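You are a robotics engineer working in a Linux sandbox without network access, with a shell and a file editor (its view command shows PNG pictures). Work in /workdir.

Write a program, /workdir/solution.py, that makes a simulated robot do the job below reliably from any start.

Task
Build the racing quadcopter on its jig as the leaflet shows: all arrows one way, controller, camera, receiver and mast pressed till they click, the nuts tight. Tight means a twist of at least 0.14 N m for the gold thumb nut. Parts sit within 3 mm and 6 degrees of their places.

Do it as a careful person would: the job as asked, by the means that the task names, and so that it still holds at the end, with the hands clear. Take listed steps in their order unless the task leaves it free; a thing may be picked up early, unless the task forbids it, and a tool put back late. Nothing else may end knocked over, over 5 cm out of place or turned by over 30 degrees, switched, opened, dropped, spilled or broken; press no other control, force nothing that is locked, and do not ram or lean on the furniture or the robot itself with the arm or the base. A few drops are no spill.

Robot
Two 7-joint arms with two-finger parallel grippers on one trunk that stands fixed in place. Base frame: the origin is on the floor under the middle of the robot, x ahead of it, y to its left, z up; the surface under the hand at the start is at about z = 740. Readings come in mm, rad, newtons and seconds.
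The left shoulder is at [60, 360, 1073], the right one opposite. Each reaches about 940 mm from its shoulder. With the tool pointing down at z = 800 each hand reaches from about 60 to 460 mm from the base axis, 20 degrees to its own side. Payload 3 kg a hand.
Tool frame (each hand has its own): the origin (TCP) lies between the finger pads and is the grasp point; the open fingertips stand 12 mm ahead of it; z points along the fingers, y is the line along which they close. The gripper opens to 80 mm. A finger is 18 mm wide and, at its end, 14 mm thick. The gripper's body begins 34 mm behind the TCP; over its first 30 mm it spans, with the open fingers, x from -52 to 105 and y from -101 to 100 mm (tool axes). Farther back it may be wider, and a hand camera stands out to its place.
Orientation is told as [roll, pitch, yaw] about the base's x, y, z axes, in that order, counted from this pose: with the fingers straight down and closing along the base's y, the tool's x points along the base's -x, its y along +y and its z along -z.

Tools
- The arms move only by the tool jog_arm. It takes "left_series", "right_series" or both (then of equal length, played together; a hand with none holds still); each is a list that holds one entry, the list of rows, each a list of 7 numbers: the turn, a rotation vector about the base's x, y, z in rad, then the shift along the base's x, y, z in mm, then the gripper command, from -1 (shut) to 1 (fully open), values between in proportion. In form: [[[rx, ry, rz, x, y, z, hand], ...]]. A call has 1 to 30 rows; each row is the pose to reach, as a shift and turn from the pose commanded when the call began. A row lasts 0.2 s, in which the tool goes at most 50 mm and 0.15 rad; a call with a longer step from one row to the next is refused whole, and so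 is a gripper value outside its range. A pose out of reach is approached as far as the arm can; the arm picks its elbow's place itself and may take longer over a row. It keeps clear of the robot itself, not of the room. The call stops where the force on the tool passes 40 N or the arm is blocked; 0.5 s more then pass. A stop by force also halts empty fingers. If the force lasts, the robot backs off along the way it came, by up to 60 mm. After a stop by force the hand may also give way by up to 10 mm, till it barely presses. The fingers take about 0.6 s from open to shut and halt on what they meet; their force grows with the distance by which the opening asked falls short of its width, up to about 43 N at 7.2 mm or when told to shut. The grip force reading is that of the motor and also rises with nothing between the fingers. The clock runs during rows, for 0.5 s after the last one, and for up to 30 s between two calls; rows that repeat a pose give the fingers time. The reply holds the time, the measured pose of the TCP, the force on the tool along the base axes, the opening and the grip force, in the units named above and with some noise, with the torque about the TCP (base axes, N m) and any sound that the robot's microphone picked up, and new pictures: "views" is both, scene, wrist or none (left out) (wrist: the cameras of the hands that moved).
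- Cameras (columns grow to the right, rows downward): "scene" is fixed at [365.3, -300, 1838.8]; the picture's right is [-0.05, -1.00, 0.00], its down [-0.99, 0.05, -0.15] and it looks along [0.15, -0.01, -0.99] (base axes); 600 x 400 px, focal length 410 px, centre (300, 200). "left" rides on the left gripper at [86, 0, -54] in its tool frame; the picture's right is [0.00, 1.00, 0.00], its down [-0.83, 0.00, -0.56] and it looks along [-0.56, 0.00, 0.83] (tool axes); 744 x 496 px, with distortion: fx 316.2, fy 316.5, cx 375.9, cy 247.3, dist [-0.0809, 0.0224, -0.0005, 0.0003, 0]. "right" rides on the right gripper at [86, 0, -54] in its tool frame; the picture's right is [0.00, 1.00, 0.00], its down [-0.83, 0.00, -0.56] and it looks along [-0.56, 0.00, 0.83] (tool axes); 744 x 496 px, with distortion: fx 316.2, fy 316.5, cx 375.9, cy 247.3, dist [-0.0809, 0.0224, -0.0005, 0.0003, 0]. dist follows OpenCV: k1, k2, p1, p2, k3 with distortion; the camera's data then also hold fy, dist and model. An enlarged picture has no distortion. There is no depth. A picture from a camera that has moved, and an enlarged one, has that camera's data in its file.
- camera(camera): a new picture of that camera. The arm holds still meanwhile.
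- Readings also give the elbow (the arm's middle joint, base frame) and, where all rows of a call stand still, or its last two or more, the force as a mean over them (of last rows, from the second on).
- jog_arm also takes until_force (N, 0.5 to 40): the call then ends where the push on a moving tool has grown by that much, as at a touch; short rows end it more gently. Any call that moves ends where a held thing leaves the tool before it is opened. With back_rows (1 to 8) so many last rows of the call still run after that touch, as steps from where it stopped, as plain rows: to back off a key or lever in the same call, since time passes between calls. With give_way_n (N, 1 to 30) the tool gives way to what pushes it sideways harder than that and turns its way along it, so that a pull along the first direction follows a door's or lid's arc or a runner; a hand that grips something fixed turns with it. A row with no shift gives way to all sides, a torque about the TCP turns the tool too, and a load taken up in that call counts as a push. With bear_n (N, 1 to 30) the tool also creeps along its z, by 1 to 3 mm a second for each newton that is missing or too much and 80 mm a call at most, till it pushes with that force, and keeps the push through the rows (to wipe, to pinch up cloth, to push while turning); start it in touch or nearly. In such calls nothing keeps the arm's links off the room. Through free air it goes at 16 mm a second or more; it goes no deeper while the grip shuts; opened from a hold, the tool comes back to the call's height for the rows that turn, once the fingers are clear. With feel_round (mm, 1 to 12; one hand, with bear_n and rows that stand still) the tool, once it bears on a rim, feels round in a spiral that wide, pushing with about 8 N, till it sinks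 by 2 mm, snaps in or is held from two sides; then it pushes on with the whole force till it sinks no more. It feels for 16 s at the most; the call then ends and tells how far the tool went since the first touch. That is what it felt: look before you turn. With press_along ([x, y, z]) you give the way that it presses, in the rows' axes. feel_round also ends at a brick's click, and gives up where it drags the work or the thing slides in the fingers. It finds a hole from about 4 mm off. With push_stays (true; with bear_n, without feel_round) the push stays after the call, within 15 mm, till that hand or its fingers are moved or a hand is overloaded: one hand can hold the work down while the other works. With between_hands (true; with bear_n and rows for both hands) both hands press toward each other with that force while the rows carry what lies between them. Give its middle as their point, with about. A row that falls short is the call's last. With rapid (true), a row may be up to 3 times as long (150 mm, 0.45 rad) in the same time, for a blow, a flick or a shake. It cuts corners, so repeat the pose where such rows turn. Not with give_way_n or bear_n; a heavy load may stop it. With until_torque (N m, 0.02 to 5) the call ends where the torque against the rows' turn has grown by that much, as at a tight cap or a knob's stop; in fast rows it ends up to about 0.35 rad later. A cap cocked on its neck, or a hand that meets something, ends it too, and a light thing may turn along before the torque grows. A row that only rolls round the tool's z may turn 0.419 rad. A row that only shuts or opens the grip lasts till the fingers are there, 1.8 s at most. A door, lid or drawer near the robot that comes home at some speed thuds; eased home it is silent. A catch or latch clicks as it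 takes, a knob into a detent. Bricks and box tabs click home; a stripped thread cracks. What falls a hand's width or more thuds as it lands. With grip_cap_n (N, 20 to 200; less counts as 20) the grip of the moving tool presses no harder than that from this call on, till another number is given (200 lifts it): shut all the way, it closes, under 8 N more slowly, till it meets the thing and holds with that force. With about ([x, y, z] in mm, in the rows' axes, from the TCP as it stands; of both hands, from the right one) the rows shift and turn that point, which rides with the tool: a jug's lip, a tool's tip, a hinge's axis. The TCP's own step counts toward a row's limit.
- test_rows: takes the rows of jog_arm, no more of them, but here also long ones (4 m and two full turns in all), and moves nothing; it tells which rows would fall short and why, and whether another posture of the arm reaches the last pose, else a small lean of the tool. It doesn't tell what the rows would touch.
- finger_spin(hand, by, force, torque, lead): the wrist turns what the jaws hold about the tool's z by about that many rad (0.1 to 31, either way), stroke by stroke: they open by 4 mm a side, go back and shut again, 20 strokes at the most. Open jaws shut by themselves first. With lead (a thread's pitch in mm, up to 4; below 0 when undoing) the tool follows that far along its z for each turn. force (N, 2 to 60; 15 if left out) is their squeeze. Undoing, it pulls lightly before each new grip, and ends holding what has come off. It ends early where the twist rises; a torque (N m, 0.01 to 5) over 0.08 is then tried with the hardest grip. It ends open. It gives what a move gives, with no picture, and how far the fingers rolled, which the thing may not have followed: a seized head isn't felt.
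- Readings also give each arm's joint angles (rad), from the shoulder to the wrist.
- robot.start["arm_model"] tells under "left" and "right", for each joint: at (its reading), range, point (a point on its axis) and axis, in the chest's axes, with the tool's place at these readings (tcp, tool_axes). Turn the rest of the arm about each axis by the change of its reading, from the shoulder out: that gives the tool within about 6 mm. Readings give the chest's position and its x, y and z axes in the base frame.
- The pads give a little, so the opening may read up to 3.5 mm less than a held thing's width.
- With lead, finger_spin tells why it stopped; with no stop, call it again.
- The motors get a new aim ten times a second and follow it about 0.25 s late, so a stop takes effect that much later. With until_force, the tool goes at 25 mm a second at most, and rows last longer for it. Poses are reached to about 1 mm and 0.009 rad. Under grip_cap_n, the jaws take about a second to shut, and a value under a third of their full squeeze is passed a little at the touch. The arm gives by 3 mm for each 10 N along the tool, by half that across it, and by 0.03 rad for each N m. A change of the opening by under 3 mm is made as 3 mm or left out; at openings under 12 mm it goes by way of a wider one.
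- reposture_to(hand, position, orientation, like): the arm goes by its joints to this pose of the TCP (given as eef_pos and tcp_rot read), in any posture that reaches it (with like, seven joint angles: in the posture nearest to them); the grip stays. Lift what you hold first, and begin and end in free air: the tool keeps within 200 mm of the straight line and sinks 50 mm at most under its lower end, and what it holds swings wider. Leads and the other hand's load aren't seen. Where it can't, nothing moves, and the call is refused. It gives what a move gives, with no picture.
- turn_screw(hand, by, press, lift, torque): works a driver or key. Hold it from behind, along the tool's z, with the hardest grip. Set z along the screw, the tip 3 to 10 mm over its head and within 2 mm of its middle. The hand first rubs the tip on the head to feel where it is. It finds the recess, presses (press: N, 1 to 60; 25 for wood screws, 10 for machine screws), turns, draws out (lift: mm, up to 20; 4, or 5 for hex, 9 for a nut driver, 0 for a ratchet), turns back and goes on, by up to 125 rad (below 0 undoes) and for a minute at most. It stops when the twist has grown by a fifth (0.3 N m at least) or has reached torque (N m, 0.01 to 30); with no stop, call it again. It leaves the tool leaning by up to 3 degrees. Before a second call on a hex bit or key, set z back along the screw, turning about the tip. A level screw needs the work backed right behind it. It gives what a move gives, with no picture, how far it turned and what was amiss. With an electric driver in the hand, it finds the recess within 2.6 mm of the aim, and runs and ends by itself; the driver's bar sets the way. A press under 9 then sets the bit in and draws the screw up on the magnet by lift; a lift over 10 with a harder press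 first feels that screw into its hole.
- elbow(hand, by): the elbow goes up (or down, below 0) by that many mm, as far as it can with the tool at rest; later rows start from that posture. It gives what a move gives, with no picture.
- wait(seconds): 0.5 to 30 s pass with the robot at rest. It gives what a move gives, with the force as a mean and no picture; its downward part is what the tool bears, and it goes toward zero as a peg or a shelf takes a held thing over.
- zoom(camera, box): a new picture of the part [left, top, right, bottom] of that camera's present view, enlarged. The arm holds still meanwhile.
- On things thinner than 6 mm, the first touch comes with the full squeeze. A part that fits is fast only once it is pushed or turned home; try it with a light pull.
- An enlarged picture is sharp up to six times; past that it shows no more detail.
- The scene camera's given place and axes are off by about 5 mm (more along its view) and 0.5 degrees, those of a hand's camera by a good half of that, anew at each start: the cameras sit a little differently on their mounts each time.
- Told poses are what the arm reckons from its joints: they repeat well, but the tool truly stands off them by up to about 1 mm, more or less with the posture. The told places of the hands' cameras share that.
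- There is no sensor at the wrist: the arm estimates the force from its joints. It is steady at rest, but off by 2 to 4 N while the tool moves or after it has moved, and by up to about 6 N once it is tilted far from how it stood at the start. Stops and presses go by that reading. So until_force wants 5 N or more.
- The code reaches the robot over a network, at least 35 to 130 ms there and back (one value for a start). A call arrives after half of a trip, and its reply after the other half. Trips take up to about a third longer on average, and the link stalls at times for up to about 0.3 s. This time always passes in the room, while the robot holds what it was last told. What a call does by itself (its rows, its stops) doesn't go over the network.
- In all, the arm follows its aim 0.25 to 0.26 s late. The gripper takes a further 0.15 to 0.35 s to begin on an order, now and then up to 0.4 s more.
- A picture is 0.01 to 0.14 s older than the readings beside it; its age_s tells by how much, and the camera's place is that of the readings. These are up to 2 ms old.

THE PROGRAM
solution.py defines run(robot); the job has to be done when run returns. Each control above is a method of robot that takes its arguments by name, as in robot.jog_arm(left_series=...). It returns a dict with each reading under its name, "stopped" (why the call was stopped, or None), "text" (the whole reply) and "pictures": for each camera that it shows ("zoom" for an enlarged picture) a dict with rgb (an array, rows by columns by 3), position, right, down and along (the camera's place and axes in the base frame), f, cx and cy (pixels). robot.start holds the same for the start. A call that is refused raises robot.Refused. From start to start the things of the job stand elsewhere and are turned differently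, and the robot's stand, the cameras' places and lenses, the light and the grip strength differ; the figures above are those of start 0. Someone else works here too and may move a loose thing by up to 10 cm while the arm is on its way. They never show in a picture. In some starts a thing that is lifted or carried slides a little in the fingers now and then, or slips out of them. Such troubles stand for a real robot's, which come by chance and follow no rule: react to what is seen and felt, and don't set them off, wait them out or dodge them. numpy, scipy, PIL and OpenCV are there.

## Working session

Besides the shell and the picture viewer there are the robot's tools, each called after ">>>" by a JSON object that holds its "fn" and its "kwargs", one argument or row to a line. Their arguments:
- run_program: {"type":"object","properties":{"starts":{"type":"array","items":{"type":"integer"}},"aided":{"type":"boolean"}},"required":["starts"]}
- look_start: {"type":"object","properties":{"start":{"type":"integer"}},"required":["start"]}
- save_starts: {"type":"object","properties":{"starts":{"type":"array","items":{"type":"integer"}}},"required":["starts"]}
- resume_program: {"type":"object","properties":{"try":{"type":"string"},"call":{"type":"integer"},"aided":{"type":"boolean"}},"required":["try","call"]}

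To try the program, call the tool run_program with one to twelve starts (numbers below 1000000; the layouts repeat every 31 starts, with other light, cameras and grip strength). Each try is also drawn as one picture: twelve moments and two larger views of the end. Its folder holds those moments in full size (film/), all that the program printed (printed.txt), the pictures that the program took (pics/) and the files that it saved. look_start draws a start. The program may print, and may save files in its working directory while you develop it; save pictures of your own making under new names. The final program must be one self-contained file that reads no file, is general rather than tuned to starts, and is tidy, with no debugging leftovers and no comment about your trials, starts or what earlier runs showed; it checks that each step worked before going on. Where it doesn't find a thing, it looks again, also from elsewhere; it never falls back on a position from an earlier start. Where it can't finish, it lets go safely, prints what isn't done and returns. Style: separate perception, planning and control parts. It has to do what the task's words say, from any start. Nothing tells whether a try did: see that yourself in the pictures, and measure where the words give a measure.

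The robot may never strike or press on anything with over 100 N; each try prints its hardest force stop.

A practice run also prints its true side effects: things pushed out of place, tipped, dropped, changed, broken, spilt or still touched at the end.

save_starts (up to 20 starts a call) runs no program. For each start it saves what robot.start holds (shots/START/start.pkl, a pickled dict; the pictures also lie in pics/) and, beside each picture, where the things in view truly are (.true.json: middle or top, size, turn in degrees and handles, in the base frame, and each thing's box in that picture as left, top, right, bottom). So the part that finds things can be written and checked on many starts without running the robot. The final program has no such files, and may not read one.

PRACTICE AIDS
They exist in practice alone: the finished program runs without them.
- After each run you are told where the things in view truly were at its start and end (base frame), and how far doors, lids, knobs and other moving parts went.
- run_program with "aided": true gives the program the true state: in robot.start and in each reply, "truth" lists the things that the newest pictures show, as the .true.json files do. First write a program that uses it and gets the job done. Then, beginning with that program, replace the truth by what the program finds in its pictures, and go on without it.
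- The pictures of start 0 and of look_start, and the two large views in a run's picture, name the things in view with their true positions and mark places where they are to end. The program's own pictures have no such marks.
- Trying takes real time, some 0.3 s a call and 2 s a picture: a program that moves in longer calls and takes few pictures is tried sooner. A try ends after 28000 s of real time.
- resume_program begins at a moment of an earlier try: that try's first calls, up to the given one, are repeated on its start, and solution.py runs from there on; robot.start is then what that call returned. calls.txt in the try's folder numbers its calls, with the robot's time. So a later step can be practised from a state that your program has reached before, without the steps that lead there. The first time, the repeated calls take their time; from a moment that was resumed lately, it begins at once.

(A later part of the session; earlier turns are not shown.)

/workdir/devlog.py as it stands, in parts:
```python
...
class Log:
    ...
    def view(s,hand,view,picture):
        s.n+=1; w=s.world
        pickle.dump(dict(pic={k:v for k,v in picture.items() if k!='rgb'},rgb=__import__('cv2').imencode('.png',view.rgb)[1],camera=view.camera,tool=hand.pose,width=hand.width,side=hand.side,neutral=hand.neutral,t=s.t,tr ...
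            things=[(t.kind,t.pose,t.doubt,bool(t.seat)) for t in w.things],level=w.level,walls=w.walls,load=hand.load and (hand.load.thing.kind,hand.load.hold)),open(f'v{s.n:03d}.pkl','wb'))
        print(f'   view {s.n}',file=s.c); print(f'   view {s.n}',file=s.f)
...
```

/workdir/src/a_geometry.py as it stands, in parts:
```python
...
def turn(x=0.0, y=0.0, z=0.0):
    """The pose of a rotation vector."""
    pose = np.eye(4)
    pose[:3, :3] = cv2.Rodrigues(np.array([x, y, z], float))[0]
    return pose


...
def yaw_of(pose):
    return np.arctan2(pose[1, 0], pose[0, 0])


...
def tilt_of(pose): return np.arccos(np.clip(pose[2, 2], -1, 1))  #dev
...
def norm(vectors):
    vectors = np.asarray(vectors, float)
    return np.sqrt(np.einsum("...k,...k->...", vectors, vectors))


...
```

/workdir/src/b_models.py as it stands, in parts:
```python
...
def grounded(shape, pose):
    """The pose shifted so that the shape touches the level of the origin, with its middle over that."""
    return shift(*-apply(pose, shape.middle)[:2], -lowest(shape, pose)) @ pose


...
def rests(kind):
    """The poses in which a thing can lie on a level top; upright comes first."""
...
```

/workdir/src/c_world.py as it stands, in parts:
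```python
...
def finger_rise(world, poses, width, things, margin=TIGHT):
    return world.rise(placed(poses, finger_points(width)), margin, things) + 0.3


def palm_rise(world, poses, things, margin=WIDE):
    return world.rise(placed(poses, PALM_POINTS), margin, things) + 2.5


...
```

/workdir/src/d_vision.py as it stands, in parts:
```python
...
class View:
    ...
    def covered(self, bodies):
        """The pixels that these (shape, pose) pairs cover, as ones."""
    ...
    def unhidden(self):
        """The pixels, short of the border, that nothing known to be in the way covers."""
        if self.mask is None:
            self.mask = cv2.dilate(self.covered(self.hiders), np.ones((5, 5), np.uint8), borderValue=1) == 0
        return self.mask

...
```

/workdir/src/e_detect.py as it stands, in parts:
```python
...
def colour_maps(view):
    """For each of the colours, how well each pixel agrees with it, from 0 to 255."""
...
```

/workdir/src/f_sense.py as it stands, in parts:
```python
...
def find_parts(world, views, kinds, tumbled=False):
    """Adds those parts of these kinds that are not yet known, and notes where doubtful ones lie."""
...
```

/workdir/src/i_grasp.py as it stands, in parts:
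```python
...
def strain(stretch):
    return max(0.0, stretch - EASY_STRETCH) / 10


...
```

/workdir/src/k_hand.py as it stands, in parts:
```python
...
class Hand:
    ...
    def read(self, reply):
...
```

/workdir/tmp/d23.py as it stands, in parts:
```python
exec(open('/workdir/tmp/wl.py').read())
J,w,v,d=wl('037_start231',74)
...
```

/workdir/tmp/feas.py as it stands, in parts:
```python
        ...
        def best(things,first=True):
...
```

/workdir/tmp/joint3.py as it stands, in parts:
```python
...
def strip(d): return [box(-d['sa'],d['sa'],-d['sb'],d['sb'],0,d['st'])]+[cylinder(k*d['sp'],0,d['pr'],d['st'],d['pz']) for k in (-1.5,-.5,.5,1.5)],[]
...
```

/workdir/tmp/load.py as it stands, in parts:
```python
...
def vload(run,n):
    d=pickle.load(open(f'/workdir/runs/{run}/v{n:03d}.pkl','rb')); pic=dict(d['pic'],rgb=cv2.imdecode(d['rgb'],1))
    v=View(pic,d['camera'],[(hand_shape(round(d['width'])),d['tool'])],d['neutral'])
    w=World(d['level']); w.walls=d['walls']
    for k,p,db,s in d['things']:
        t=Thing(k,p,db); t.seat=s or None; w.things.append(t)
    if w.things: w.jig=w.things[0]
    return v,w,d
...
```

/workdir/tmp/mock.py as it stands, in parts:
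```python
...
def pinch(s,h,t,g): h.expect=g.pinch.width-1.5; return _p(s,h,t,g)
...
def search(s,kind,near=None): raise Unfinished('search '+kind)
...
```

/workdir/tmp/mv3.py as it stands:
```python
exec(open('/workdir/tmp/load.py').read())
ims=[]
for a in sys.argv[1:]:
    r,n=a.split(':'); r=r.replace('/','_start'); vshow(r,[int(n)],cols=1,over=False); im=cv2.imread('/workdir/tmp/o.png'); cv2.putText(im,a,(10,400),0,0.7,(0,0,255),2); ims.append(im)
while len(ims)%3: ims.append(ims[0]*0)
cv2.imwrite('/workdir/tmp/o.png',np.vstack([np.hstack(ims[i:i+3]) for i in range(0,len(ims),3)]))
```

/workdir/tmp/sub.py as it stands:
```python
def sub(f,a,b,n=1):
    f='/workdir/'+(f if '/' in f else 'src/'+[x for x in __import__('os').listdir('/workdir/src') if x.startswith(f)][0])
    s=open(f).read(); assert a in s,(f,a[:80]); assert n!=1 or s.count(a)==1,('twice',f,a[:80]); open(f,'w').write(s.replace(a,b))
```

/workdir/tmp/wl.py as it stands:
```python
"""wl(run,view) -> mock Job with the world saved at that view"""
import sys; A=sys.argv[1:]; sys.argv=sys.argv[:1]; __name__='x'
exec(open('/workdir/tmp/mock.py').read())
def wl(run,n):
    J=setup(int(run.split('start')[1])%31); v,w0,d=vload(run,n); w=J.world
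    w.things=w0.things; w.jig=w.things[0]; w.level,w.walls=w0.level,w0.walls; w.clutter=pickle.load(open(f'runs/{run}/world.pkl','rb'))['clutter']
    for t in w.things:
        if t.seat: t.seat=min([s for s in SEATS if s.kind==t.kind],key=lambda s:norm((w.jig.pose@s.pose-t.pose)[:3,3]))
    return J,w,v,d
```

```bash
cd /workdir && cat > tmp/drops.py <<'EOF'
import glob,re,collections,pickle,os,sys,numpy as np
NAMES={'bottom plate':'bottom plate','orange motor arm':'orange arm','white motor arm':'white arm','grey deck plate':'deck plate','blue power board':'power board','purple standoff':'standoff','top plate':'top plate','red flight controller':'controller','yellow nose camera':'camera','green tail receiver':'receiver','white compass mast':'mast','gold thumb nut':'nut'}
for f in sorted(glob.glob(f'runs/{sys.argv[1]}*/log.txt')):
    run=f.split('/')[1]
    L=open(f).read().split('\n')
    try: jig=pickle.load(open(f'runs/{run}/world.pkl','rb'))['things'][0][1][:2,3]
    except Exception: continue
    for i,l in enumerate(L):
        m=re.search(r' dropped (.*?) \[(.*)\]',l)
        if m and re.search(sys.argv[2],m[1]+(' INJ' if ' inject ' in L[i-1] else ' nat')):
            p=np.array(m[2].split(),float); n=np.linalg.norm(p[:2]-jig)
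            v=next((int(x.split()[1]) for x in L[i:] if x.startswith('   view')),None); tr=''
            if v and os.path.exists(f'runs/{run}/v{v:03d}.pkl'):
                d=pickle.load(open(f'runs/{run}/v{v:03d}.pkl','rb'))
                c=[t for t in d.get('truth') or [] if isinstance(t,dict) and NAMES.get(t['name'])==m[1]]
                c.sort(key=lambda t:np.linalg.norm(np.array(t['centre'][:2])-p[:2]))
                tr=[(t['centre'],t['yaw'],t['tilt']) for t in c[:1]]
            fo=next((x.split('found')[1] for x in L[i:] if ' found '+m[1] in x),'')
            print(run,'INJ' if ' inject ' in L[i-1] else 'nat',m[1],p,round(n),'v',v,tr,'|',fo)
EOF
python3 tmp/drops.py 0 'plate|arm nat'
```

```text
018_start38 nat bottom plate [ 650. -120.  814.] 0 v 24 [] |  bottom plate [ 598. -121.  777.] 0.78 12
018_start59 nat orange arm [ 411. -150.  798.] 241 v 22 [] |  orange arm [ 454. -170.  757.] 0.83 0
018_start59 nat bottom plate [745. 160. 835.] 296 v 34 [] |  bottom plate [748. 130. 780.] 0.8 0
020_start64 nat orange arm [ 540. -154.  824.] 128 v 33 [] |  orange arm [ 482. -164.  763.] 0.48 10
020_start64 nat white arm [ 558. -448.  878.] 246 v 48 [] |  white arm [ 604. -339.  768.] 0.79 10
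020_start65 nat bottom plate [555. -17. 808.] 140 v 27 [] |  bottom plate [548. -49. 778.] 0.77 16
021_start106 nat deck plate [ 426. -164.  786.] 228 v 51 [] |  deck plate [ 425. -167.  750.] 0.77 0
021_start95 nat orange arm [ 404. -490.  848.] 365 v 26 [] |  orange arm [ 459. -540.  757.] 0.81 0
021_start95 nat top plate [ 655. -201.  836.] 19 v 108 [] |  top plate [ 693. -233.  764.] 0.25 7
027_start111 INJ bottom plate [ 574. -115.  808.] 93 v 22 [([569.0, -123.0, 776.0], -142.0, 8)] |  bottom plate [ 569. -123.  776.] 0.8 7
027_start112 INJ bottom plate [ 573. -118.  808.] 93 v 22 [([568.0, -123.0, 772.0], -131.0, 0)] |  bottom plate [ 568. -123.  772.] 0.8 0
027_start113 INJ deck plate [ 591. -246.  936.] 94 v 77 [([582.0, -259.0, 786.0], -92.0, 23)] |  deck plate [ 582. -259.  785.] 0.84 22
027_start115 INJ deck plate [ 682. -217.  859.] 56 v 50 [([679.0, -166.0, 777.0], -64.0, 35)] |  deck plate [ 678. -167.  777.] 0.65 36
027_start118 nat bottom plate [489.  22. 815.] 215 v 25 [([473.0, 54.0, 770.0], 33.0, 96)] |  bottom plate [231. 206. 781.] 0.76 46
027_start119 INJ top plate [665. -70. 861.] 52 v 122 [([658.0, -70.0, 807.0], -99.0, 34)] |  top plate [658. -69. 806.] 0.79 32
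027_start121 nat bottom plate [385. -43. 765.] 276 v 32 [([386.0, -46.0, 766.0], -92.0, 0)] |  bottom plate [386. -46. 766.] 0.83 0
027_start121 nat bottom plate [386. -43. 786.] 275 v 36 [([386.0, -45.0, 766.0], -92.0, 0)] |  bottom plate [386. -46. 766.] 0.84 0
027_start121 nat orange arm [ 541. -177.  826.] 123 v 53 [([542.0, -133.0, 754.0], -153.0, 95)] |  orange arm [ 543. -133.  754.] 0.72 94
027_start121 INJ top plate [666. -53. 857.] 69 v 119 [([670.0, -13.0, 782.0], -95.0, 28)] |  top plate [670. -13. 781.] 0.72 27
027_start122 nat top plate [341. 240. 786.] 474 v 102 [([343.0, 240.0, 749.0], 6.0, 2)] |  top plate [343. 239. 748.] 0.86 2
028_start104 nat white arm [ 521. -363.  805.] 193 v 35 [([497.0, -400.0, 751.0], 93.0, 95)] |  white arm [ 498. -401.  750.] 0.62 95
029_start156 nat bottom plate [537. -56. 814.] 129 v 31 [([526.0, -87.0, 772.0], -157.0, 2)] |  bottom plate [526. -88. 771.] 0.75 2
029_start156 nat top plate [582.  83. 835.] 215 v 105 [([579.0, 84.0, 760.0], -160.0, 10)] |  top plate [579.  82. 758.] 0.83 10
029_start157 nat deck plate [ 507. -168.  897.] 152 v 59 [([521.0, -191.0, 756.0], -174.0, 3)] |  deck plate [ 521. -191.  756.] 0.77 4
029_start158 nat bottom plate [354.  54. 787.] 343 v 30 [([350.0, 52.0, 766.0], -69.0, 0)] |  bottom plate [351.  51. 767.] 0.85 0
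029_start158 nat orange arm [ 434. -110.  831.] 216 v 43 [([493.0, -106.0, 760.0], -177.0, 3)] |  orange arm [ 493. -106.  758.] 0.77 0
030_start166 nat orange arm [ 579. -449.  862.] 240 v 25 [([542.0, -441.0, 764.0], -22.0, 21)] |  orange arm [ 542. -441.  763.] 0.82 20
030_start166 nat bottom plate [446. -14. 810.] 290 v 52 [([406.0, 26.0, 768.0], 161.0, 2)] |  bottom plate [406.  26. 768.] 0.78 2
030_start166 nat bottom plate [515. -48. 808.] 218 v 57 [([457.0, -27.0, 768.0], 94.0, 3)] |  bottom plate [456. -28. 768.] 0.8 3
030_start166 nat bottom plate [538. -89. 811.] 172 v 65 [([527.0, -104.0, 783.0], -5.0, 13)] |  bottom plate [ 527. -104.  783.] 0.81 12
030_start166 nat orange arm [ 692. -280.  835.] 74 v 74 [([654.0, -293.0, 760.0], -61.0, 139)] |  orange arm [ 651. -257.  773.] 0.49 16
030_start167 nat top plate [ 518. -152.  806.] 148 v 13 [([529.0, -138.0, 758.0], -46.0, 18)] |  top plate [ 530. -138.  756.] 0.89 18
030_start170 nat bottom plate [400.   4. 765.] 278 v 18 [([393.0, 15.0, 766.0], -76.0, 0)] |  bottom plate [393.  16. 765.] 0.84 0
030_start170 nat deck plate [496.  61. 805.] 237 v 42 [([495.0, 65.0, 755.0], 99.0, 7)] |  deck plate [496.  66. 754.] 0.77 7
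030_start170 nat deck plate [ 603. -148.  872.] 55 v 50 [([571.0, -143.0, 765.0], -149.0, 10)] |  deck plate [ 571. -143.  765.] 0.8 10
030_start174 nat bottom plate [469. 152. 882.] 369 v 19 [([467.0, 150.0, 767.0], 37.0, 95)] |  bottom plate [208. 131. 781.] 0.61 93
030_start174 nat deck plate [ 489. -120.  812.] 168 v 54 [([484.0, -108.0, 751.0], 97.0, 0)] |  deck plate [ 484. -108.  751.] 0.75 0
030_start175 nat orange arm [ 431. -425.  816.] 242 v 18 [([427.0, -462.0, 757.0], 109.0, 0)] |  orange arm [ 427. -462.  757.] 0.86 0
033_start189 nat bottom plate [600. -60. 822.] 79 v 34 [([599.0, -75.0, 778.0], -91.0, 13)] |  bottom plate [599. -76. 777.] 0.78 13
033_start189 nat deck plate [590. -27. 891.] 111 v 62 [([603.0, -34.0, 794.0], -19.0, 16)] |  deck plate [603. -35. 792.] 0.75 16
033_start190 nat top plate [573. 103. 837.] 236 v 16 [([556.0, 108.0, 761.0], 84.0, 0)] |  top plate [556. 108. 761.] 0.88 1
033_start190 nat white arm [ 836. -384.  989.] 323 v 40 [([874.0, -348.0, 759.0], -135.0, 2)] |  white arm [ 874. -347.  760.] 0.65 3
033_start190 nat deck plate [487.  62. 837.] 244 v 58 [([457.0, 110.0, 755.0], -164.0, 2)] |  deck plate [458. 110. 754.] 0.8 2
033_start191 nat orange arm [ 804. -412.  765.] 331 v 28 [([817.0, -416.0, 757.0], -11.0, 0)] |  orange arm [ 818. -415.  757.] 0.81 0
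033_start192 nat bottom plate [ 513. -121.  890.] 136 v 45 [([517.0, -172.0, 770.0], -114.0, 5)] |  bottom plate [ 517. -173.  770.] 0.76 5
036_start221 nat white arm [ 740. -294.  817.] 195 v 34 [([745.0, -303.0, 757.0], -35.0, 0)] |  white arm [ 746. -303.  757.] 0.83 0
036_start227 nat orange arm [ 528. -263.  895.] 188 v 55 [([468.0, -326.0, 760.0], -29.0, 3)] |  orange arm [ 468. -326.  757.] 0.83 0
036_start227 nat white arm [684. -98. 834.] 40 v 80 [([650.0, -91.0, 768.0], -30.0, 99)] |  white arm [650. -90. 767.] 0.5 99
036_start233 nat white arm [ 360. -311.  767.] 347 v 73 [([361.0, -313.0, 757.0], 118.0, 0)] |  white arm [ 361. -313.  757.] 0.78 0
037_start222 INJ deck plate [ 652. -108.  846.] 12 v 84 [([672.0, -126.0, 775.0], 1.0, 6)] |  deck plate [ 672. -125.  775.] 0.82 7
037_start224 INJ deck plate [601. -88. 838.] 58 v 85 [([616.0, -116.0, 790.0], -29.0, 26)] |  deck plate [ 617. -117.  790.] 0.82 26
037_start225 INJ deck plate [610. -42. 854.] 87 v 88 [([631.0, -42.0, 791.0], -56.0, 55)] |  deck plate [595.  -9. 751.] 0.36 0
037_start226 INJ deck plate [ 608. -142.  849.] 88 v 113 [([559.0, -183.0, 771.0], -154.0, 15)] |  deck plate [ 559. -183.  771.] 0.81 15
037_start227 nat white arm [ 569. -328.  817.] 223 v 68 [([586.0, -290.0, 754.0], -97.0, 95)] |  white arm [ 589. -291.  747.] 0.7 95
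037_start227 INJ deck plate [ 664. -169.  853.] 51 v 93 [([642.0, -147.0, 795.0], 95.0, 49)] |  deck plate [ 643. -147.  793.] 0.79 48
037_start227 nat deck plate [ 630. -151.  851.] 37 v 97 [([643.0, -151.0, 795.0], 88.0, 50)] |  deck plate [ 650. -150.  784.] 0.68 40
037_start227 nat deck plate [ 651. -120.  847.] 1 v 105 [([647.0, -123.0, 792.0], -90.0, 68)] |  deck plate [519. -96. 755.] 0.45 166
037_start228 INJ deck plate [ 630. -200.  855.] 28 v 97 [([555.0, -209.0, 757.0], 107.0, 0)] |  deck plate [ 555. -210.  757.] 0.81 1
037_start230 INJ deck plate [696. -87. 837.] 57 v 107 [([746.0, -65.0, 762.0], -139.0, 8)] |  deck plate [745. -66. 763.] 0.77 8
037_start232 nat orange arm [ 443. -193.  784.] 219 v 33 [([449.0, -207.0, 757.0], 135.0, 0)] |  orange arm [ 449. -207.  755.] 0.84 0
037_start232 INJ deck plate [ 642. -173.  837.] 54 v 99 [([598.0, -186.0, 782.0], 138.0, 0)] |  deck plate [ 597. -186.  781.] 0.81 0
037_start233 nat bottom plate [425.  58. 812.] 286 v 31 [([413.0, 68.0, 766.0], -128.0, 0)] |  bottom plate [413.  67. 765.] 0.84 0
037_start233 INJ deck plate [ 637. -174.  846.] 55 v 120 [([651.0, -130.0, 791.0], -179.0, 53)] |  deck plate [ 517. -176.  754.] 0.46 166
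```

```bash
cd /workdir && python3 tmp/drops.py 03[67] 'arm INJ' | python3 -c "
import sys,re
for l in sys.stdin:
    m=re.search(r', (\d+)\)\]',l)
    if m and int(m[1])>105: print(l.strip())
"; python3 tmp/drops.py 03[67] 'arm INJ' | wc -l
```

```text
036_start222 INJ orange arm [ 703. -148.  858.] 60 v 29 [([655.0, -101.0, 756.0], 20.0, 172)] |  orange arm [ 643. -129.  766.] 0.35 53
036_start228 INJ orange arm [ 677. -223.  858.] 28 v 46 [([609.0, -232.0, 764.0], -43.0, 109)] |  orange arm [ 608. -233.  765.] 0.71 107
036_start229 INJ orange arm [ 594. -162.  792.] 81 v 20 [([587.0, -126.0, 749.0], 62.0, 139)] |  orange arm [ 586. -126.  748.] 0.59 141
037_start223 INJ orange arm [ 665. -169.  831.] 52 v 46 [([661.0, -166.0, 762.0], -107.0, 126)] |  orange arm [ 652. -163.  760.] 0.68 168
037_start225 INJ orange arm [ 655. -155.  837.] 36 v 41 [([640.0, -209.0, 761.0], 81.0, 108)] |  orange arm [ 641. -208.  759.] 0.68 108
037_start226 INJ orange arm [ 686. -168.  833.] 63 v 49 [([663.0, -173.0, 765.0], 88.0, 139)] |  orange arm [ 650. -142.  775.] 0.61 180
037_start226 INJ white arm [ 635. -233.  847.] 20 v 88 [([642.0, -275.0, 768.0], -38.0, 108)] |  white arm [ 642. -274.  767.] 0.59 107
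037_start227 INJ orange arm [ 667. -137.  837.] 24 v 48 [([642.0, -147.0, 765.0], 177.0, 111)] |  orange arm [ 642. -147.  765.] 0.7 110
037_start229 INJ orange arm [ 688. -179.  807.] 55 v 20 [([659.0, -196.0, 760.0], 52.0, 139)] |  orange arm [ 654. -207.  771.] 0.53 137
74
```

```bash
cd /workdir && awk '/inject orange/{f=1} f' runs/037_start226/log.txt | grep -v "on seat\|^   view\|stock\|find again" | head -42 | cut -c1-170; echo; awk '/inject orange/{f=1} f' runs/037_start229/log.txt | grep -v "^   view\|stock\|find again" | head -50 | cut -c1-170
```

```text
 328.6 inject orange arm [ 686. -168.  833.]
 328.6 dropped orange arm [ 686. -168.  833.]
 335.5 found orange arm [ 650. -142.  775.] 0.61 180
 335.5 found nut [551.  16. 760.] 0.46 140
 335.5 found nut [590.  24. 754.] 0.43 177
 346.3   close orange arm 0.25 0.5 179.9
 346.3 inspect orange arm 0.5 [  2.89 -17.27 -18.     0.     0.    -0.47]
 346.3 not there orange arm [ 650. -142.  775.]
 355.4 found orange arm [ 656. -141.  766.] 0.61 156
 355.4 found camera [ 825. -470.  760.] 0.52 79
 355.4 found camera [ 838. -485.  749.] 0.45 90
 355.4 found nut [ 841. -468.  751.] 0.52 91
 355.4 found nut [ 850. -489.  750.] 0.51 29
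 379.7   close orange arm 0.21 0.22 157.1
 379.7 inspect orange arm 0.22 [  1.24   0.41  24.11 -14.5   18.48  -6.37]
 379.7 not there orange arm [ 656. -141.  766.]
 389.2 found orange arm [ 656. -172.  763.] 0.77 163
 389.2 found camera [ 835. -481.  753.] 0.44 92
 389.2 found camera [ 833. -478.  755.] 0.49 88
 389.2 found nut [ 835. -472.  748.] 0.53 10
 411.0   close orange arm 0.48 0.21 162.8
 411.0 inspect orange arm 0.42 [ 1.85 -0.58 -3.54  2.28 -0.53  0.23]
 411.0 not there orange arm [ 656. -172.  763.]
 419.6 found orange arm [ 658. -172.  765.] 0.75 155
 419.6 found camera [ 823. -461.  761.] 0.59 90
 433.1   close orange arm 0.77 0.45 138.1
 433.1 inspect orange arm 0.68 [ -0.28   0.14   0.08  -2.9  -16.61   0.4 ]
 434.4 take orange arm right skew [56.  0.  4.] 2.82 [ 654.62 -160.52  781.72] 0 88 545
 439.5 gripped 15.2 14.7
 444.2 set down orange arm [ 426.35 -249.5   749.08] -6 88
 459.6 found orange arm [ 435. -206.  750.] 0.7 94
 466.8   close orange arm 0.77 0.69 94.8
 466.8 inspect orange arm 0.69 [ 0.06 -0.26 -0.05  0.    0.    0.49]
 468.4 take orange arm right relay [96  0 17] 3.74 [ 435.07 -155.49  765.32] 55 4 545
 473.3 gripped 26.4 27.8
 475.3   held orange arm 0.74 [-1.36 -0.22 -0.48  0.49  0.28 -0.6 ] 0.69 [-6.13  0.71  4.2  -1.87  0.4  -3.04]
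 483.4   held orange arm 0.74 [ 0.12 -0.32 -0.08  0.17 -0.5   0.37] 0.72 [ 0.77 -0.32  0.07  0.39  3.41  0.14]
 483.4 set down orange arm [ 477.34 -221.39  739.67] -34 64
 497.8   close orange arm 0.85 0.86 0.1
 497.8 inspect orange arm 0.86 [-0.74 -0.56 -0.05  0.    0.01 -0.63]
 499.2 take orange arm right direct [46.  0.  2.] 0.35 [ 434.14 -204.27  752.98] 0 -23 337
 504.2 gripped 14.3 15.4

 133.1 inject orange arm [ 688. -179.  807.]
 133.1 dropped orange arm [ 688. -179.  807.]
 140.6 found orange arm [ 654. -207.  771.] 0.53 137
 140.6   on seat? bottom plate 0.83 0.76
 145.0   close orange arm 0.43 0.21 136.0
 145.0 inspect orange arm 0.38 [-1.39 -0.67  2.67 -5.06  1.27  1.45]
 145.0 not there orange arm [ 654. -207.  771.]
 152.5 found orange arm [ 657. -194.  757.] 0.73 157
 152.5   on seat? bottom plate 0.83 0.81
 160.9   close orange arm 0.52 0.21 159.8
 160.9 inspect orange arm 0.46 [ 1.   -0.45  1.43  0.56  3.49  0.22]
 160.9 not there orange arm [ 657. -194.  757.]
 168.2 found orange arm [ 658. -196.  760.] 0.75 144
 168.2   on seat? bottom plate 0.83 0.8
 176.8   close orange arm 0.77 0.17 138.1
 176.8 inspect orange arm 0.68 [ 0.91  0.31 -0.45 -3.82 -3.92  0.47]
 178.2 take orange arm right skew [72.  3.  7.] 4.14 [ 672.4  -172.19  778.9 ] 15 52 603
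 187.5 gripped 8.4 23.9
 196.1 set down orange arm [390.51 249.98 748.71] 13 -68
 212.6 found orange arm [393. 209. 749.] 0.71 107
 222.1   close orange arm 0.04 0.04 0.5
 222.1 inspect orange arm 0.03 [-2.65 -5.49  0.01 -0.01  0.    2.49]
 222.1 not there orange arm [ 908. -540.  756.]
 227.0 found orange arm [ 824. -542.  756.] 0.84 0
 229.5   close orange arm 0.84 0.82 0.1
 229.5 inspect orange arm 0.82 [ 0.44 -0.27  0.11 -0.02 -0.01 -0.06]
 231.0 take orange arm right relay [96  0 17] 2.0 [ 786.66 -508.12  763.38] 0 -12 661
 235.7 gripped 26.8 27.8
 237.8   held orange arm 0.73 [ 0.66 -0.55  0.31 -0.23  0.27  0.42] 0.74 [ 0.67 -1.18 -0.38 -0.24 -0.28  0.84]
 241.2   held orange arm 0.74 [-0.09 -0.16 -0.06 -0.05 -0.14  0.12] 0.74 [-0.12 -0.22 -0.09 -0.08 -0.21  0.17]
 241.2 set down orange arm [ 678.92 -550.31  739.3 ] 0 -12
 251.0   close orange arm 0.83 0.83 0.2
 251.0 inspect orange arm 0.83 [-1.16 -4.84  0.1  -0.01 -0.01 -0.65]
 252.2 take orange arm right direct [46.  0.  2.] 0.34 [ 644.1  -523.8   752.61] 0 -43 531
 257.1 gripped 14.4 15.4
 259.2   held orange arm 0.86 [ 0.11 -0.34 -0.55 -0.01 -0.11  0.43] 0.86 [ 0.24 -0.35 -0.7  -0.02 -0.1   0.43]
 267.9   held orange arm 0.82 [ 0.11  0.1  -0.25 -0.03 -0.05 -0.14] 0.82 [ 0.15  0.11 -0.31 -0.05 -0.05 -0.14]
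 267.9   build 0.75 [ 0.26 -0.82  0.46 -0.05 -0.02 -0.05]
 276.0   down [ 0.81 -0.23 -0.27 -0.22 -0.2   0.33] [-0.2 -1.2  2.3]
 279.2   build 0.61 [ 0.   -0.87  0.4  -0.02 -0.01 -0.14]
 279.2   seated? orange arm 0.53 [ 0.92  0.94 -2.69 -0.1  -1.81  0.29]
 288.2   build 0.57 [-0.02 -0.5   0.68  0.02 -0.03 -0.04]
 288.2   seated? orange arm 0.8 [ 0.99 -0.48 -0.39  0.23 -0.56  0.87]
 288.2 SEATED orange arm
 293.2   close orange arm 0.67 0.58 94.0
 293.2 inspect orange arm 0.59 [-1.6  -1.05  3.1   2.38  1.45 -0.88]
 294.6 take orange arm right relay [96  0 17] 3.87 [404.29 158.94 764.65] 55 -160 474
 299.3 bumped orange arm [ 0.11  0.06 18.85]
 303.7   close orange arm 0.73 0.59 94.4
 303.7 inspect orange arm 0.64 [ 2.82 -5.54 -0.55 -0.19 -0.49 -1.55]
```

```bash
cd /workdir && export OMP_NUM_THREADS=1; awk '/168.2 found/{f=1} f' runs/037_start229/log.txt | head -16 | grep view | tr '\n' ' '; awk '/178.2 take/{f=1} f' runs/037_start229/calls_log.txt | head -44 | cut -c1-150;  python3 tmp/mv3.py 037/229:31 037/229:32 037/229:33
```

```text
   view 29    view 30    view 31    view 32    view 33  178.2 take orange arm right skew [72.  3.  7.] 4.14 [ 672.4  -172.19  778.9 ] 15 52 603
   jog right n=1 last=[ 0.    0.    0.    0.    0.    0.   -0.08] {'grip_cap_n': 60.0}
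   -> 179.6 r [ 672.2 -172.4  788.6] F[ 0.1 -1.  -0.5] w36.8 q[ 0.01 -0.47]   
   jog right n=2 last=[-0.   -0.   -0.    0.2   0.21 -6.7  -0.08] {'until_force': 9}
   -> 180.6 r [ 672.3 -172.3  782. ] F[-0.2 -1.1 -0.5] w36.8 q[ 0.01 -0.47]   
   jog right n=4 last=[-0.   -0.   -0.    0.1   0.11 -3.1  -0.08] {'until_force': 5}
   -> 181.9 r [ 672.5 -171.8  779.7] F[ 0.4 -0.5 -0.4] w36.8 q[ 0.   -0.46]   
   jog right n=1 last=[ 0.  0.  0.  0.  0.  0. -1.] {'grip_cap_n': 60.0}
   -> 187.5 r [ 674.2 -172.9  780.7] F[ 3.8 -2.6  0.9] w8.4 q[ 0.   -0.46]   
 187.5 gripped 8.4 23.9
   jog right n=3 last=[ 0.  0.  0.  0.  0. 12. -1.] {}
   -> 188.8 r [ 672.5 -171.8  790.4] F[-0.7 -0.1 -1.2] w8.4 q[ 0.   -0.46]   
   jog right n=3 last=[ 0.  0.  0.  0.  0. 44. -1.] {}
   -> 190.0 r [ 672.5 -172.1  834.5] F[ 1.8  0.2 -3.2] w8.4 q[ 0.01 -0.47]   
   jog right n=1 last=[566.64 -13.87 869.45   0.58   0.45   0.     2.04   0.18   0.59   0.5 ] swing
   -> 192.3 r [566.8 -13.5 868.8] F[ 0.8 -0.3 -2.3] w8.4 q[0.03 0.52]   
   jog right n=1 last=[449.36  31.93 906.58   0.84   0.2    0.     2.43   0.54   0.16   1.47] swing
   -> 194.5 r [449.3  31.9 906.2] F[ 1.   0.2 -2.7] w8.4 q[0.02 1.5 ]   
   jog right n=1 last=[408.71 179.93 786.58   1.04   0.67   0.     2.07   0.35   0.01   1.84] swing
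   -> 196.1 r [408.1 179.8 786.1] F[ 0.2 -0.4 -0.4] w8.4 q[0.   1.82]   
 196.1 set down orange arm [390.51 249.98 748.71] 13 -68
   jog right n=2 last=[-0.   -0.    0.    0.61  0.13 -6.52 -1.  ] {'until_force': 7}
   -> 197.1 r [409.4 180.4 780.2] F[ 0.2 -1.1  0.1] w8.4 q[-0.01  1.77]   
   jog right n=4 last=[-0.   -0.    0.   -0.69 -0.47 -4.02 -1.  ] {'until_force': 6}
   -> 198.4 r [409.2 179.3 776. ] F[ 0.6 -1.2  1.2] w8.4 q[-0.02  1.7 ]   
   jog right n=1 last=[0.  0.  0.  0.  0.  0.  0.2] {'grip_cap_n': 60.0}
   -> 199.6 r [408.3 179.3 776. ] F[-0.1 -0.9  0.1] w47.6 q[-0.03  1.71]   
   jog right n=3 last=[ 0.   0.   0.   0.   0.  10.   0.2] {}
   -> 200.8 r [409.  179.1 786.2] F[-0.8 -0.7 -0.2] w47.6 q[-0.05  1.71]   
 200.8 find again orange arm [392. 202. 751.]
   jog right n=1 last=[0. 0. 0. 0. 0. 0. 1.] {'grip_cap_n': 60.0}
   -> 201.9 r [408.9 179.1 786.2] F[-0.7 -0.9 -0.2] w79.6 q[-0.05  1.71]   
   jog right n=1 last=[ 380.   -380.    990.     -0.06   -0.62    0.      2.88    0.      0.88   -0.06] swing
   -> 205.1 r [ 379.4 -380.4  990.1] F[ 0.9 -0.3 -1.1] w79.6 q[-0.01 -0.06]   
   jog left n=1 last=[374.57 217.15 904.3    0.45  -0.19   0.     2.75  -0.1    0.79  -0.26] swing
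   -> 207.4 l [374.9 216.5 904.2] F[1.5 1.3 0.3] w80.0 q[ 0.02 -0.26]   
   jog left n=1 last=[0. 0. 0. 0. 0. 0. 1.] {}
   -> 208.2 l [374.9 216.9 904.3] F[1.8 1.2 0.1] w80.0 q[ 0.01 -0.27]   
   view 30
   jog left n=1 last=[368.7  202.35 904.3    0.45  -0.19   0.     2.75   0.1    0.79   0.27] swing
   -> 209.8 l [368.9 202.4 904.1] F[-1.   3.6  0.2] w80.0 q[0.04 0.27]   
   jog left n=1 last=[0. 0. 0. 0. 0. 0. 1.] {}
   -> 210.6 l [368.8 202.3 904.1] F[-0.9  3.7  0.3] w80.0 q[0.04 0.26]   
   view 31
```

View /workdir/tmp/o.png

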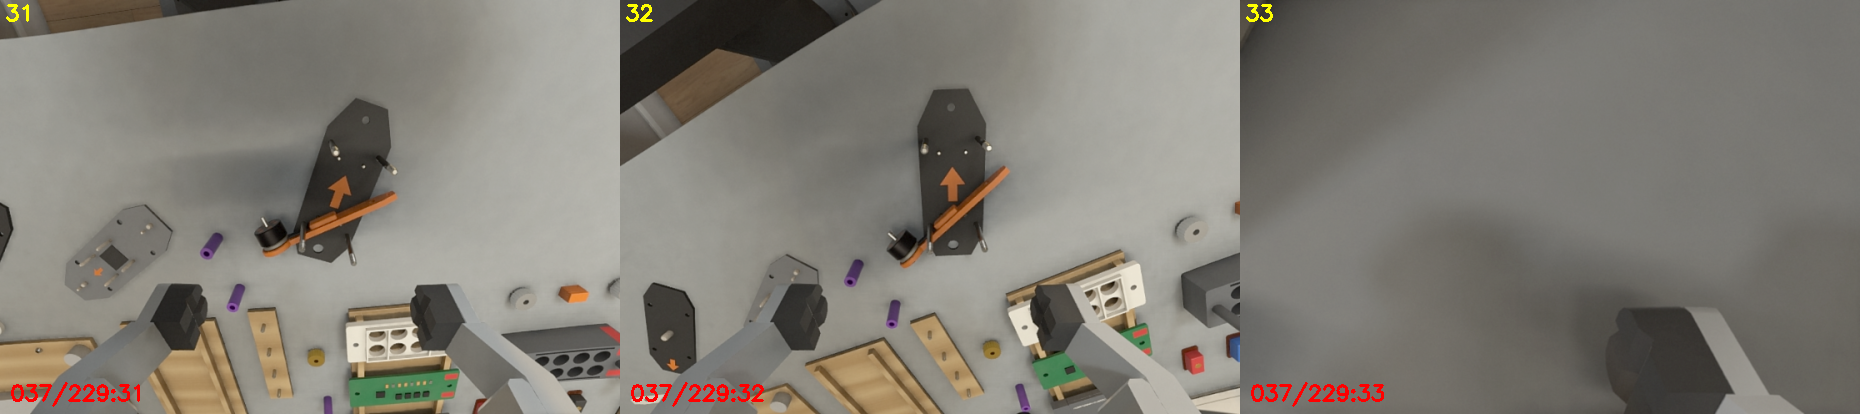

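```bash
cd /workdir/tmp && python3 - <<'EOF'
from sub import sub
sub('b_', '''ARM_FALLS = [(-0.07, 1, 0.08), (-0.07, -1, 0.08), (0, 0, 1)]
FALLEN = {  # the directions, in a part's frame, that can point down when it does not stand upright
    "bottom plate": [(0, 0, 1), (0, 1, 0.09), (0, -1, 0.09)], "deck plate": [(0, 0.25, 1), (0, -0.25, 1)],
    "top plate": [(0, 0.2, 1), (0, -0.2, 1)], "orange arm": ARM_FALLS, "white arm": ARM_FALLS,
''', '''ARM_FALLS = [(-0.07, 1, 0.08), (-0.07, -1, 0.08), (-0.22, 0.9, 1), (-0.22, -0.9, 1), (0, 0, 1)]
PROPPED = [(0, 1, -0.62), (0, -1, -0.62)]  # on an edge, against the studs
FALLEN = {  # the directions, in a part's frame, that can point down when it does not stand upright
    "bottom plate": [(0, 0, 1), (0, 1, 0.09), (0, -1, 0.09)], "deck plate": PROPPED, "top plate": PROPPED,
    "orange arm": ARM_FALLS, "white arm": ARM_FALLS,
''')
sub('b_', '''"""The poses in which a thing can lie on a level top; upright comes first."""''', '''"""The poses in which a thing can come to rest over a level top; upright comes first."""''')
sub('e_', '''        if COLOURS[self.main] != "grey":
''', '''        if COLOURS[self.main] != "grey" or len(areas) == 1:  # the table is grey too, so marks are the better sign
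''')
sub('e_', '''    def guesses(self, view, level, random, within):
        """For each patch of a key colour in the picture, the pose on that level that suits it best."""
        guesses = []
        for key, area in self.keys.items():
            patches = ((colour_maps(view)[key] > 110) & view.unhidden()).astype(np.uint8)
''', '''    def guesses(self, world, view, level, within):
        """For each patch of a key colour in the picture, the pose on that level that suits it best."""
        guesses, random = [], world.random
        for key, area in self.keys.items():
            patches = ((colour_maps(view)[key] > 110) & view.unhidden()).astype(np.uint8)
            patches &= view.covered([world.jig.body]) if COLOURS[key] == "grey" else 1
''')
sub('e_', "pattern.guesses(view, level, world.random, within)", "pattern.guesses(world, view, level, within)")
sub('i_', "range(-16, 105, 8)", "range(0, 105, 8)")
sub('i_', '''        shut = np.maximum(finger_rise(world, poses, pinch.width, things) + spare,
                          palm_rise(world, poses, things + [thing]))
''', '''        shut = np.max([finger_rise(world, poses, width, things) + spare for width in [pinch.width] + [0] * pinch.skew]
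                      + [palm_rise(world, poses, things + [thing])], axis=0)
''')
sub('i_', "grounded(shape, rests(kind)[-1] @ turn(x=0.42 * way))", "grounded(shape, load.thing.pose @ turn(x=0.42 * way))")
sub('j_', '''        return grasp.roomy and self.strain(side, grasp.pose) == 0
''', '''        return grasp.roomy and self.strain(side, grasp.pose) == 0 and not (grasp.pinch.skew and grasp.pinch.cost > 3)
''')
EOF
cd /workdir; export OMP_NUM_THREADS=1; grep -n "guesses(" -r tmp/*.py | head; cat > tmp/d24.py <<'EOF'
"""detection after drops: d24.py RUN:VIEW:KIND ..."""
exec(open('/workdir/tmp/wl.py').read())
for a in A:
    run,n,kind=a.split(':'); run=run.replace('/','_start'); n=int(n); kind=[k for k in KIT if k.startswith(kind)][0]
    J,w,v,d=wl(run,n); vs=[vload(run,k)[0] for k in range(n,n+3)]
    tr=min([x for x in d['truth'] if NAMES.get(x['name'])==kind and not any(t.kind==kind and norm(t.middle-x['centre'])<8 for t in w.things)],key=lambda x:norm(x['centre']-w.jig.middle))
    before=len(w.things); t0=time.time(); w.hints=[]
    notes=[]; l0=log
    class L2:
        def __call__(s,*a): notes.append(a[2:])
    log=L2(); find_parts(w,vs,[kind],True); log=l0
    new=w.things[before:]
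    print(a,tr['centre'],tr['yaw'],tr['tilt'],'->',[(round(norm(t.middle-tr['centre']),1),round(yaw_of(t.pose)/DEG),round(tilt_of(t.pose)/DEG)) for t in new],notes,f'{time.time()-t0:.1f}s',flush=True)
EOF
python3 tmp/d24.py 037/227:105:deck 037/233:120:deck 037/225:88:deck 037/227:93:deck 037/227:97:deck 027/115:50:deck 037/224:85:deck 027/119:122:top 027/121:119:top 037/223:46:or 037/226:49:or 037/229:20:or 036/229:20:or 036/222:29:or 030/166:74:or
```

```text
tmp/built.py:1004:    def guesses(self, view, level, random, within):
tmp/built.py:1164:def first_guesses(world, lying, views, tumbled):
tmp/built.py:1169:               for guess in pattern.guesses(view, level, world.random, within) if guess.score > 0.4]
tmp/built.py:1179:    for score, pose, view, pattern in first_guesses(world, lying, views, tumbled):
tmp/d20.py:10:for g in first_guesses(w,[p],vs,True)[:10]: print(round(g.score,2),vs.index(g.view),apply(g.pose,sh.middle),round(yaw_of(g.pose)/DEG),p.scores(g.pose[None],[g.view]))
tmp/fd2.py:6:for g in sum([first_guesses(w,[p],vs,True)[:5] for p in patterns(kind)],[]):
037/227:105:deck [647.0, -123.0, 792.0] -90.0 68 -> [] [(array([647., -45., 790.]), 0.39, 69), (array([641., -55., 808.]), 0.36, 69)] 13.1s
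037/233:120:deck [651.0, -130.0, 791.0] -179.0 53 -> [] [(array([ 664., -133.,  802.]), 0.37, 56), (array([557., 275., 776.]), 0.38, 6)] 10.5s
037/225:88:deck [631.0, -42.0, 791.0] -56.0 55 -> [] [(array([631., -42., 791.]), 0.53, 54), (array([631., -42., 790.]), 0.53, 54)] 13.1s
037/227:93:deck [642.0, -147.0, 795.0] 95.0 49 -> [(np.float64(1.1), 95, 49)] [(array([ 642., -147.,  796.]), 0.68, 49)] 7.3s
037/227:97:deck [643.0, -151.0, 795.0] 88.0 50 -> [(np.float64(0.8), 88, 47)] [(array([ 644., -151.,  795.]), 0.67, 47)] 7.2s
027/115:50:deck [679.0, -166.0, 777.0] -64.0 35 -> [(np.float64(7.0), -61, 58)] [(array([ 678., -166.,  775.]), 0.65, 35)] 7.1s
037/224:85:deck [616.0, -116.0, 790.0] -29.0 26 -> [(np.float64(1.2), -29, 26)] [(array([ 617., -117.,  790.]), 0.82, 26)] 2.7s
027/119:122:top [658.0, -70.0, 807.0] -99.0 34 -> [(np.float64(1.2), -99, 32)] [(array([658., -70., 806.]), 0.79, 32)] 6.4s
027/121:119:top [670.0, -13.0, 782.0] -95.0 28 -> [(np.float64(1.5), -94, 28)] [(array([669., -13., 783.]), 0.7, 28)] 5.4s
037/223:46:or [661.0, -166.0, 762.0] -107.0 126 -> [(np.float64(1.8), -107, 125)] [(array([ 662., -165.,  760.]), 0.64, 125)] 5.2s
037/226:49:or [663.0, -173.0, 765.0] 88.0 139 -> [(np.float64(9.4), 88, 172)] [(array([ 655., -173.,  761.]), 0.75, 172)] 7.1s
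037/229:20:or [659.0, -196.0, 760.0] 52.0 139 -> [(np.float64(1.0), 52, 139)] [(array([ 659., -196.,  759.]), 0.64, 139)] 6.9s
036/229:20:or [587.0, -126.0, 749.0] 62.0 139 -> [(np.float64(1.9), 62, 142)] [(array([ 586., -126.,  747.]), 0.69, 142)] 7.1s
036/222:29:or [655.0, -101.0, 756.0] 20.0 172 -> [(np.float64(0.5), 19, 172)] [(array([ 655., -101.,  756.]), 0.74, 172)] 7.8s
030/166:74:or [654.0, -293.0, 760.0] -61.0 139 -> [(np.float64(1.6), -61, 139)] [(array([ 654., -293.,  758.]), 0.71, 139)] 9.6s
```

```bash
cd /workdir && ls && ls src bak && wc -l src/*.py && cat solution.py && ls runs | tail -30
```

```text
__pycache__
bak
build.py
dev.py
devlog.py
pics
runs
shots
solution.py
src
start0
tmp
worlds
xlib.py
bak:
g_plan_ctx6.py
j_job_ctx6.py
solution_031.py
solution_034.py
src_033
src_034
src_ctx10_start
src_ctx11_start
src_ctx12_start
src_ctx13_start
src_ctx4
src_ctx5_start
src_ctx6_start
src_ctx7_start
src_ctx8_start
src_ctx9_start
src_prewrap

src:
a_geometry.py
b_models.py
c_world.py
d_vision.py
e_detect.py
f_sense.py
g_arm.py
h_route.py
i_grasp.py
j_tactics.py
k_hand.py
l_rig.py
m_job.py
   280 src/a_geometry.py
   208 src/b_models.py
   162 src/c_world.py
   238 src/d_vision.py
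   434 src/e_detect.py
   236 src/f_sense.py
    84 src/g_arm.py
   140 src/h_route.py
   264 src/i_grasp.py
   183 src/j_tactics.py
   136 src/k_hand.py
   254 src/l_rig.py
   365 src/m_job.py
  2984 total
exec(open('/workdir/dev.py').read())
import os
LIMIT=6
HIGH=int(os.getcwd().split('start')[-1])%3!=1
inject2([1,2,3,4,5])
035_start216
035_start217
035_start218
035_start219
035_start220
035_start221
036_start221
036_start222
036_start223
036_start224
036_start225
036_start226
036_start227
036_start228
036_start229
036_start230
036_start231
036_start233
037_start222
037_start223
037_start224
037_start225
037_start226
037_start227
037_start228
037_start229
037_start230
037_start231
037_start232
037_start233
```

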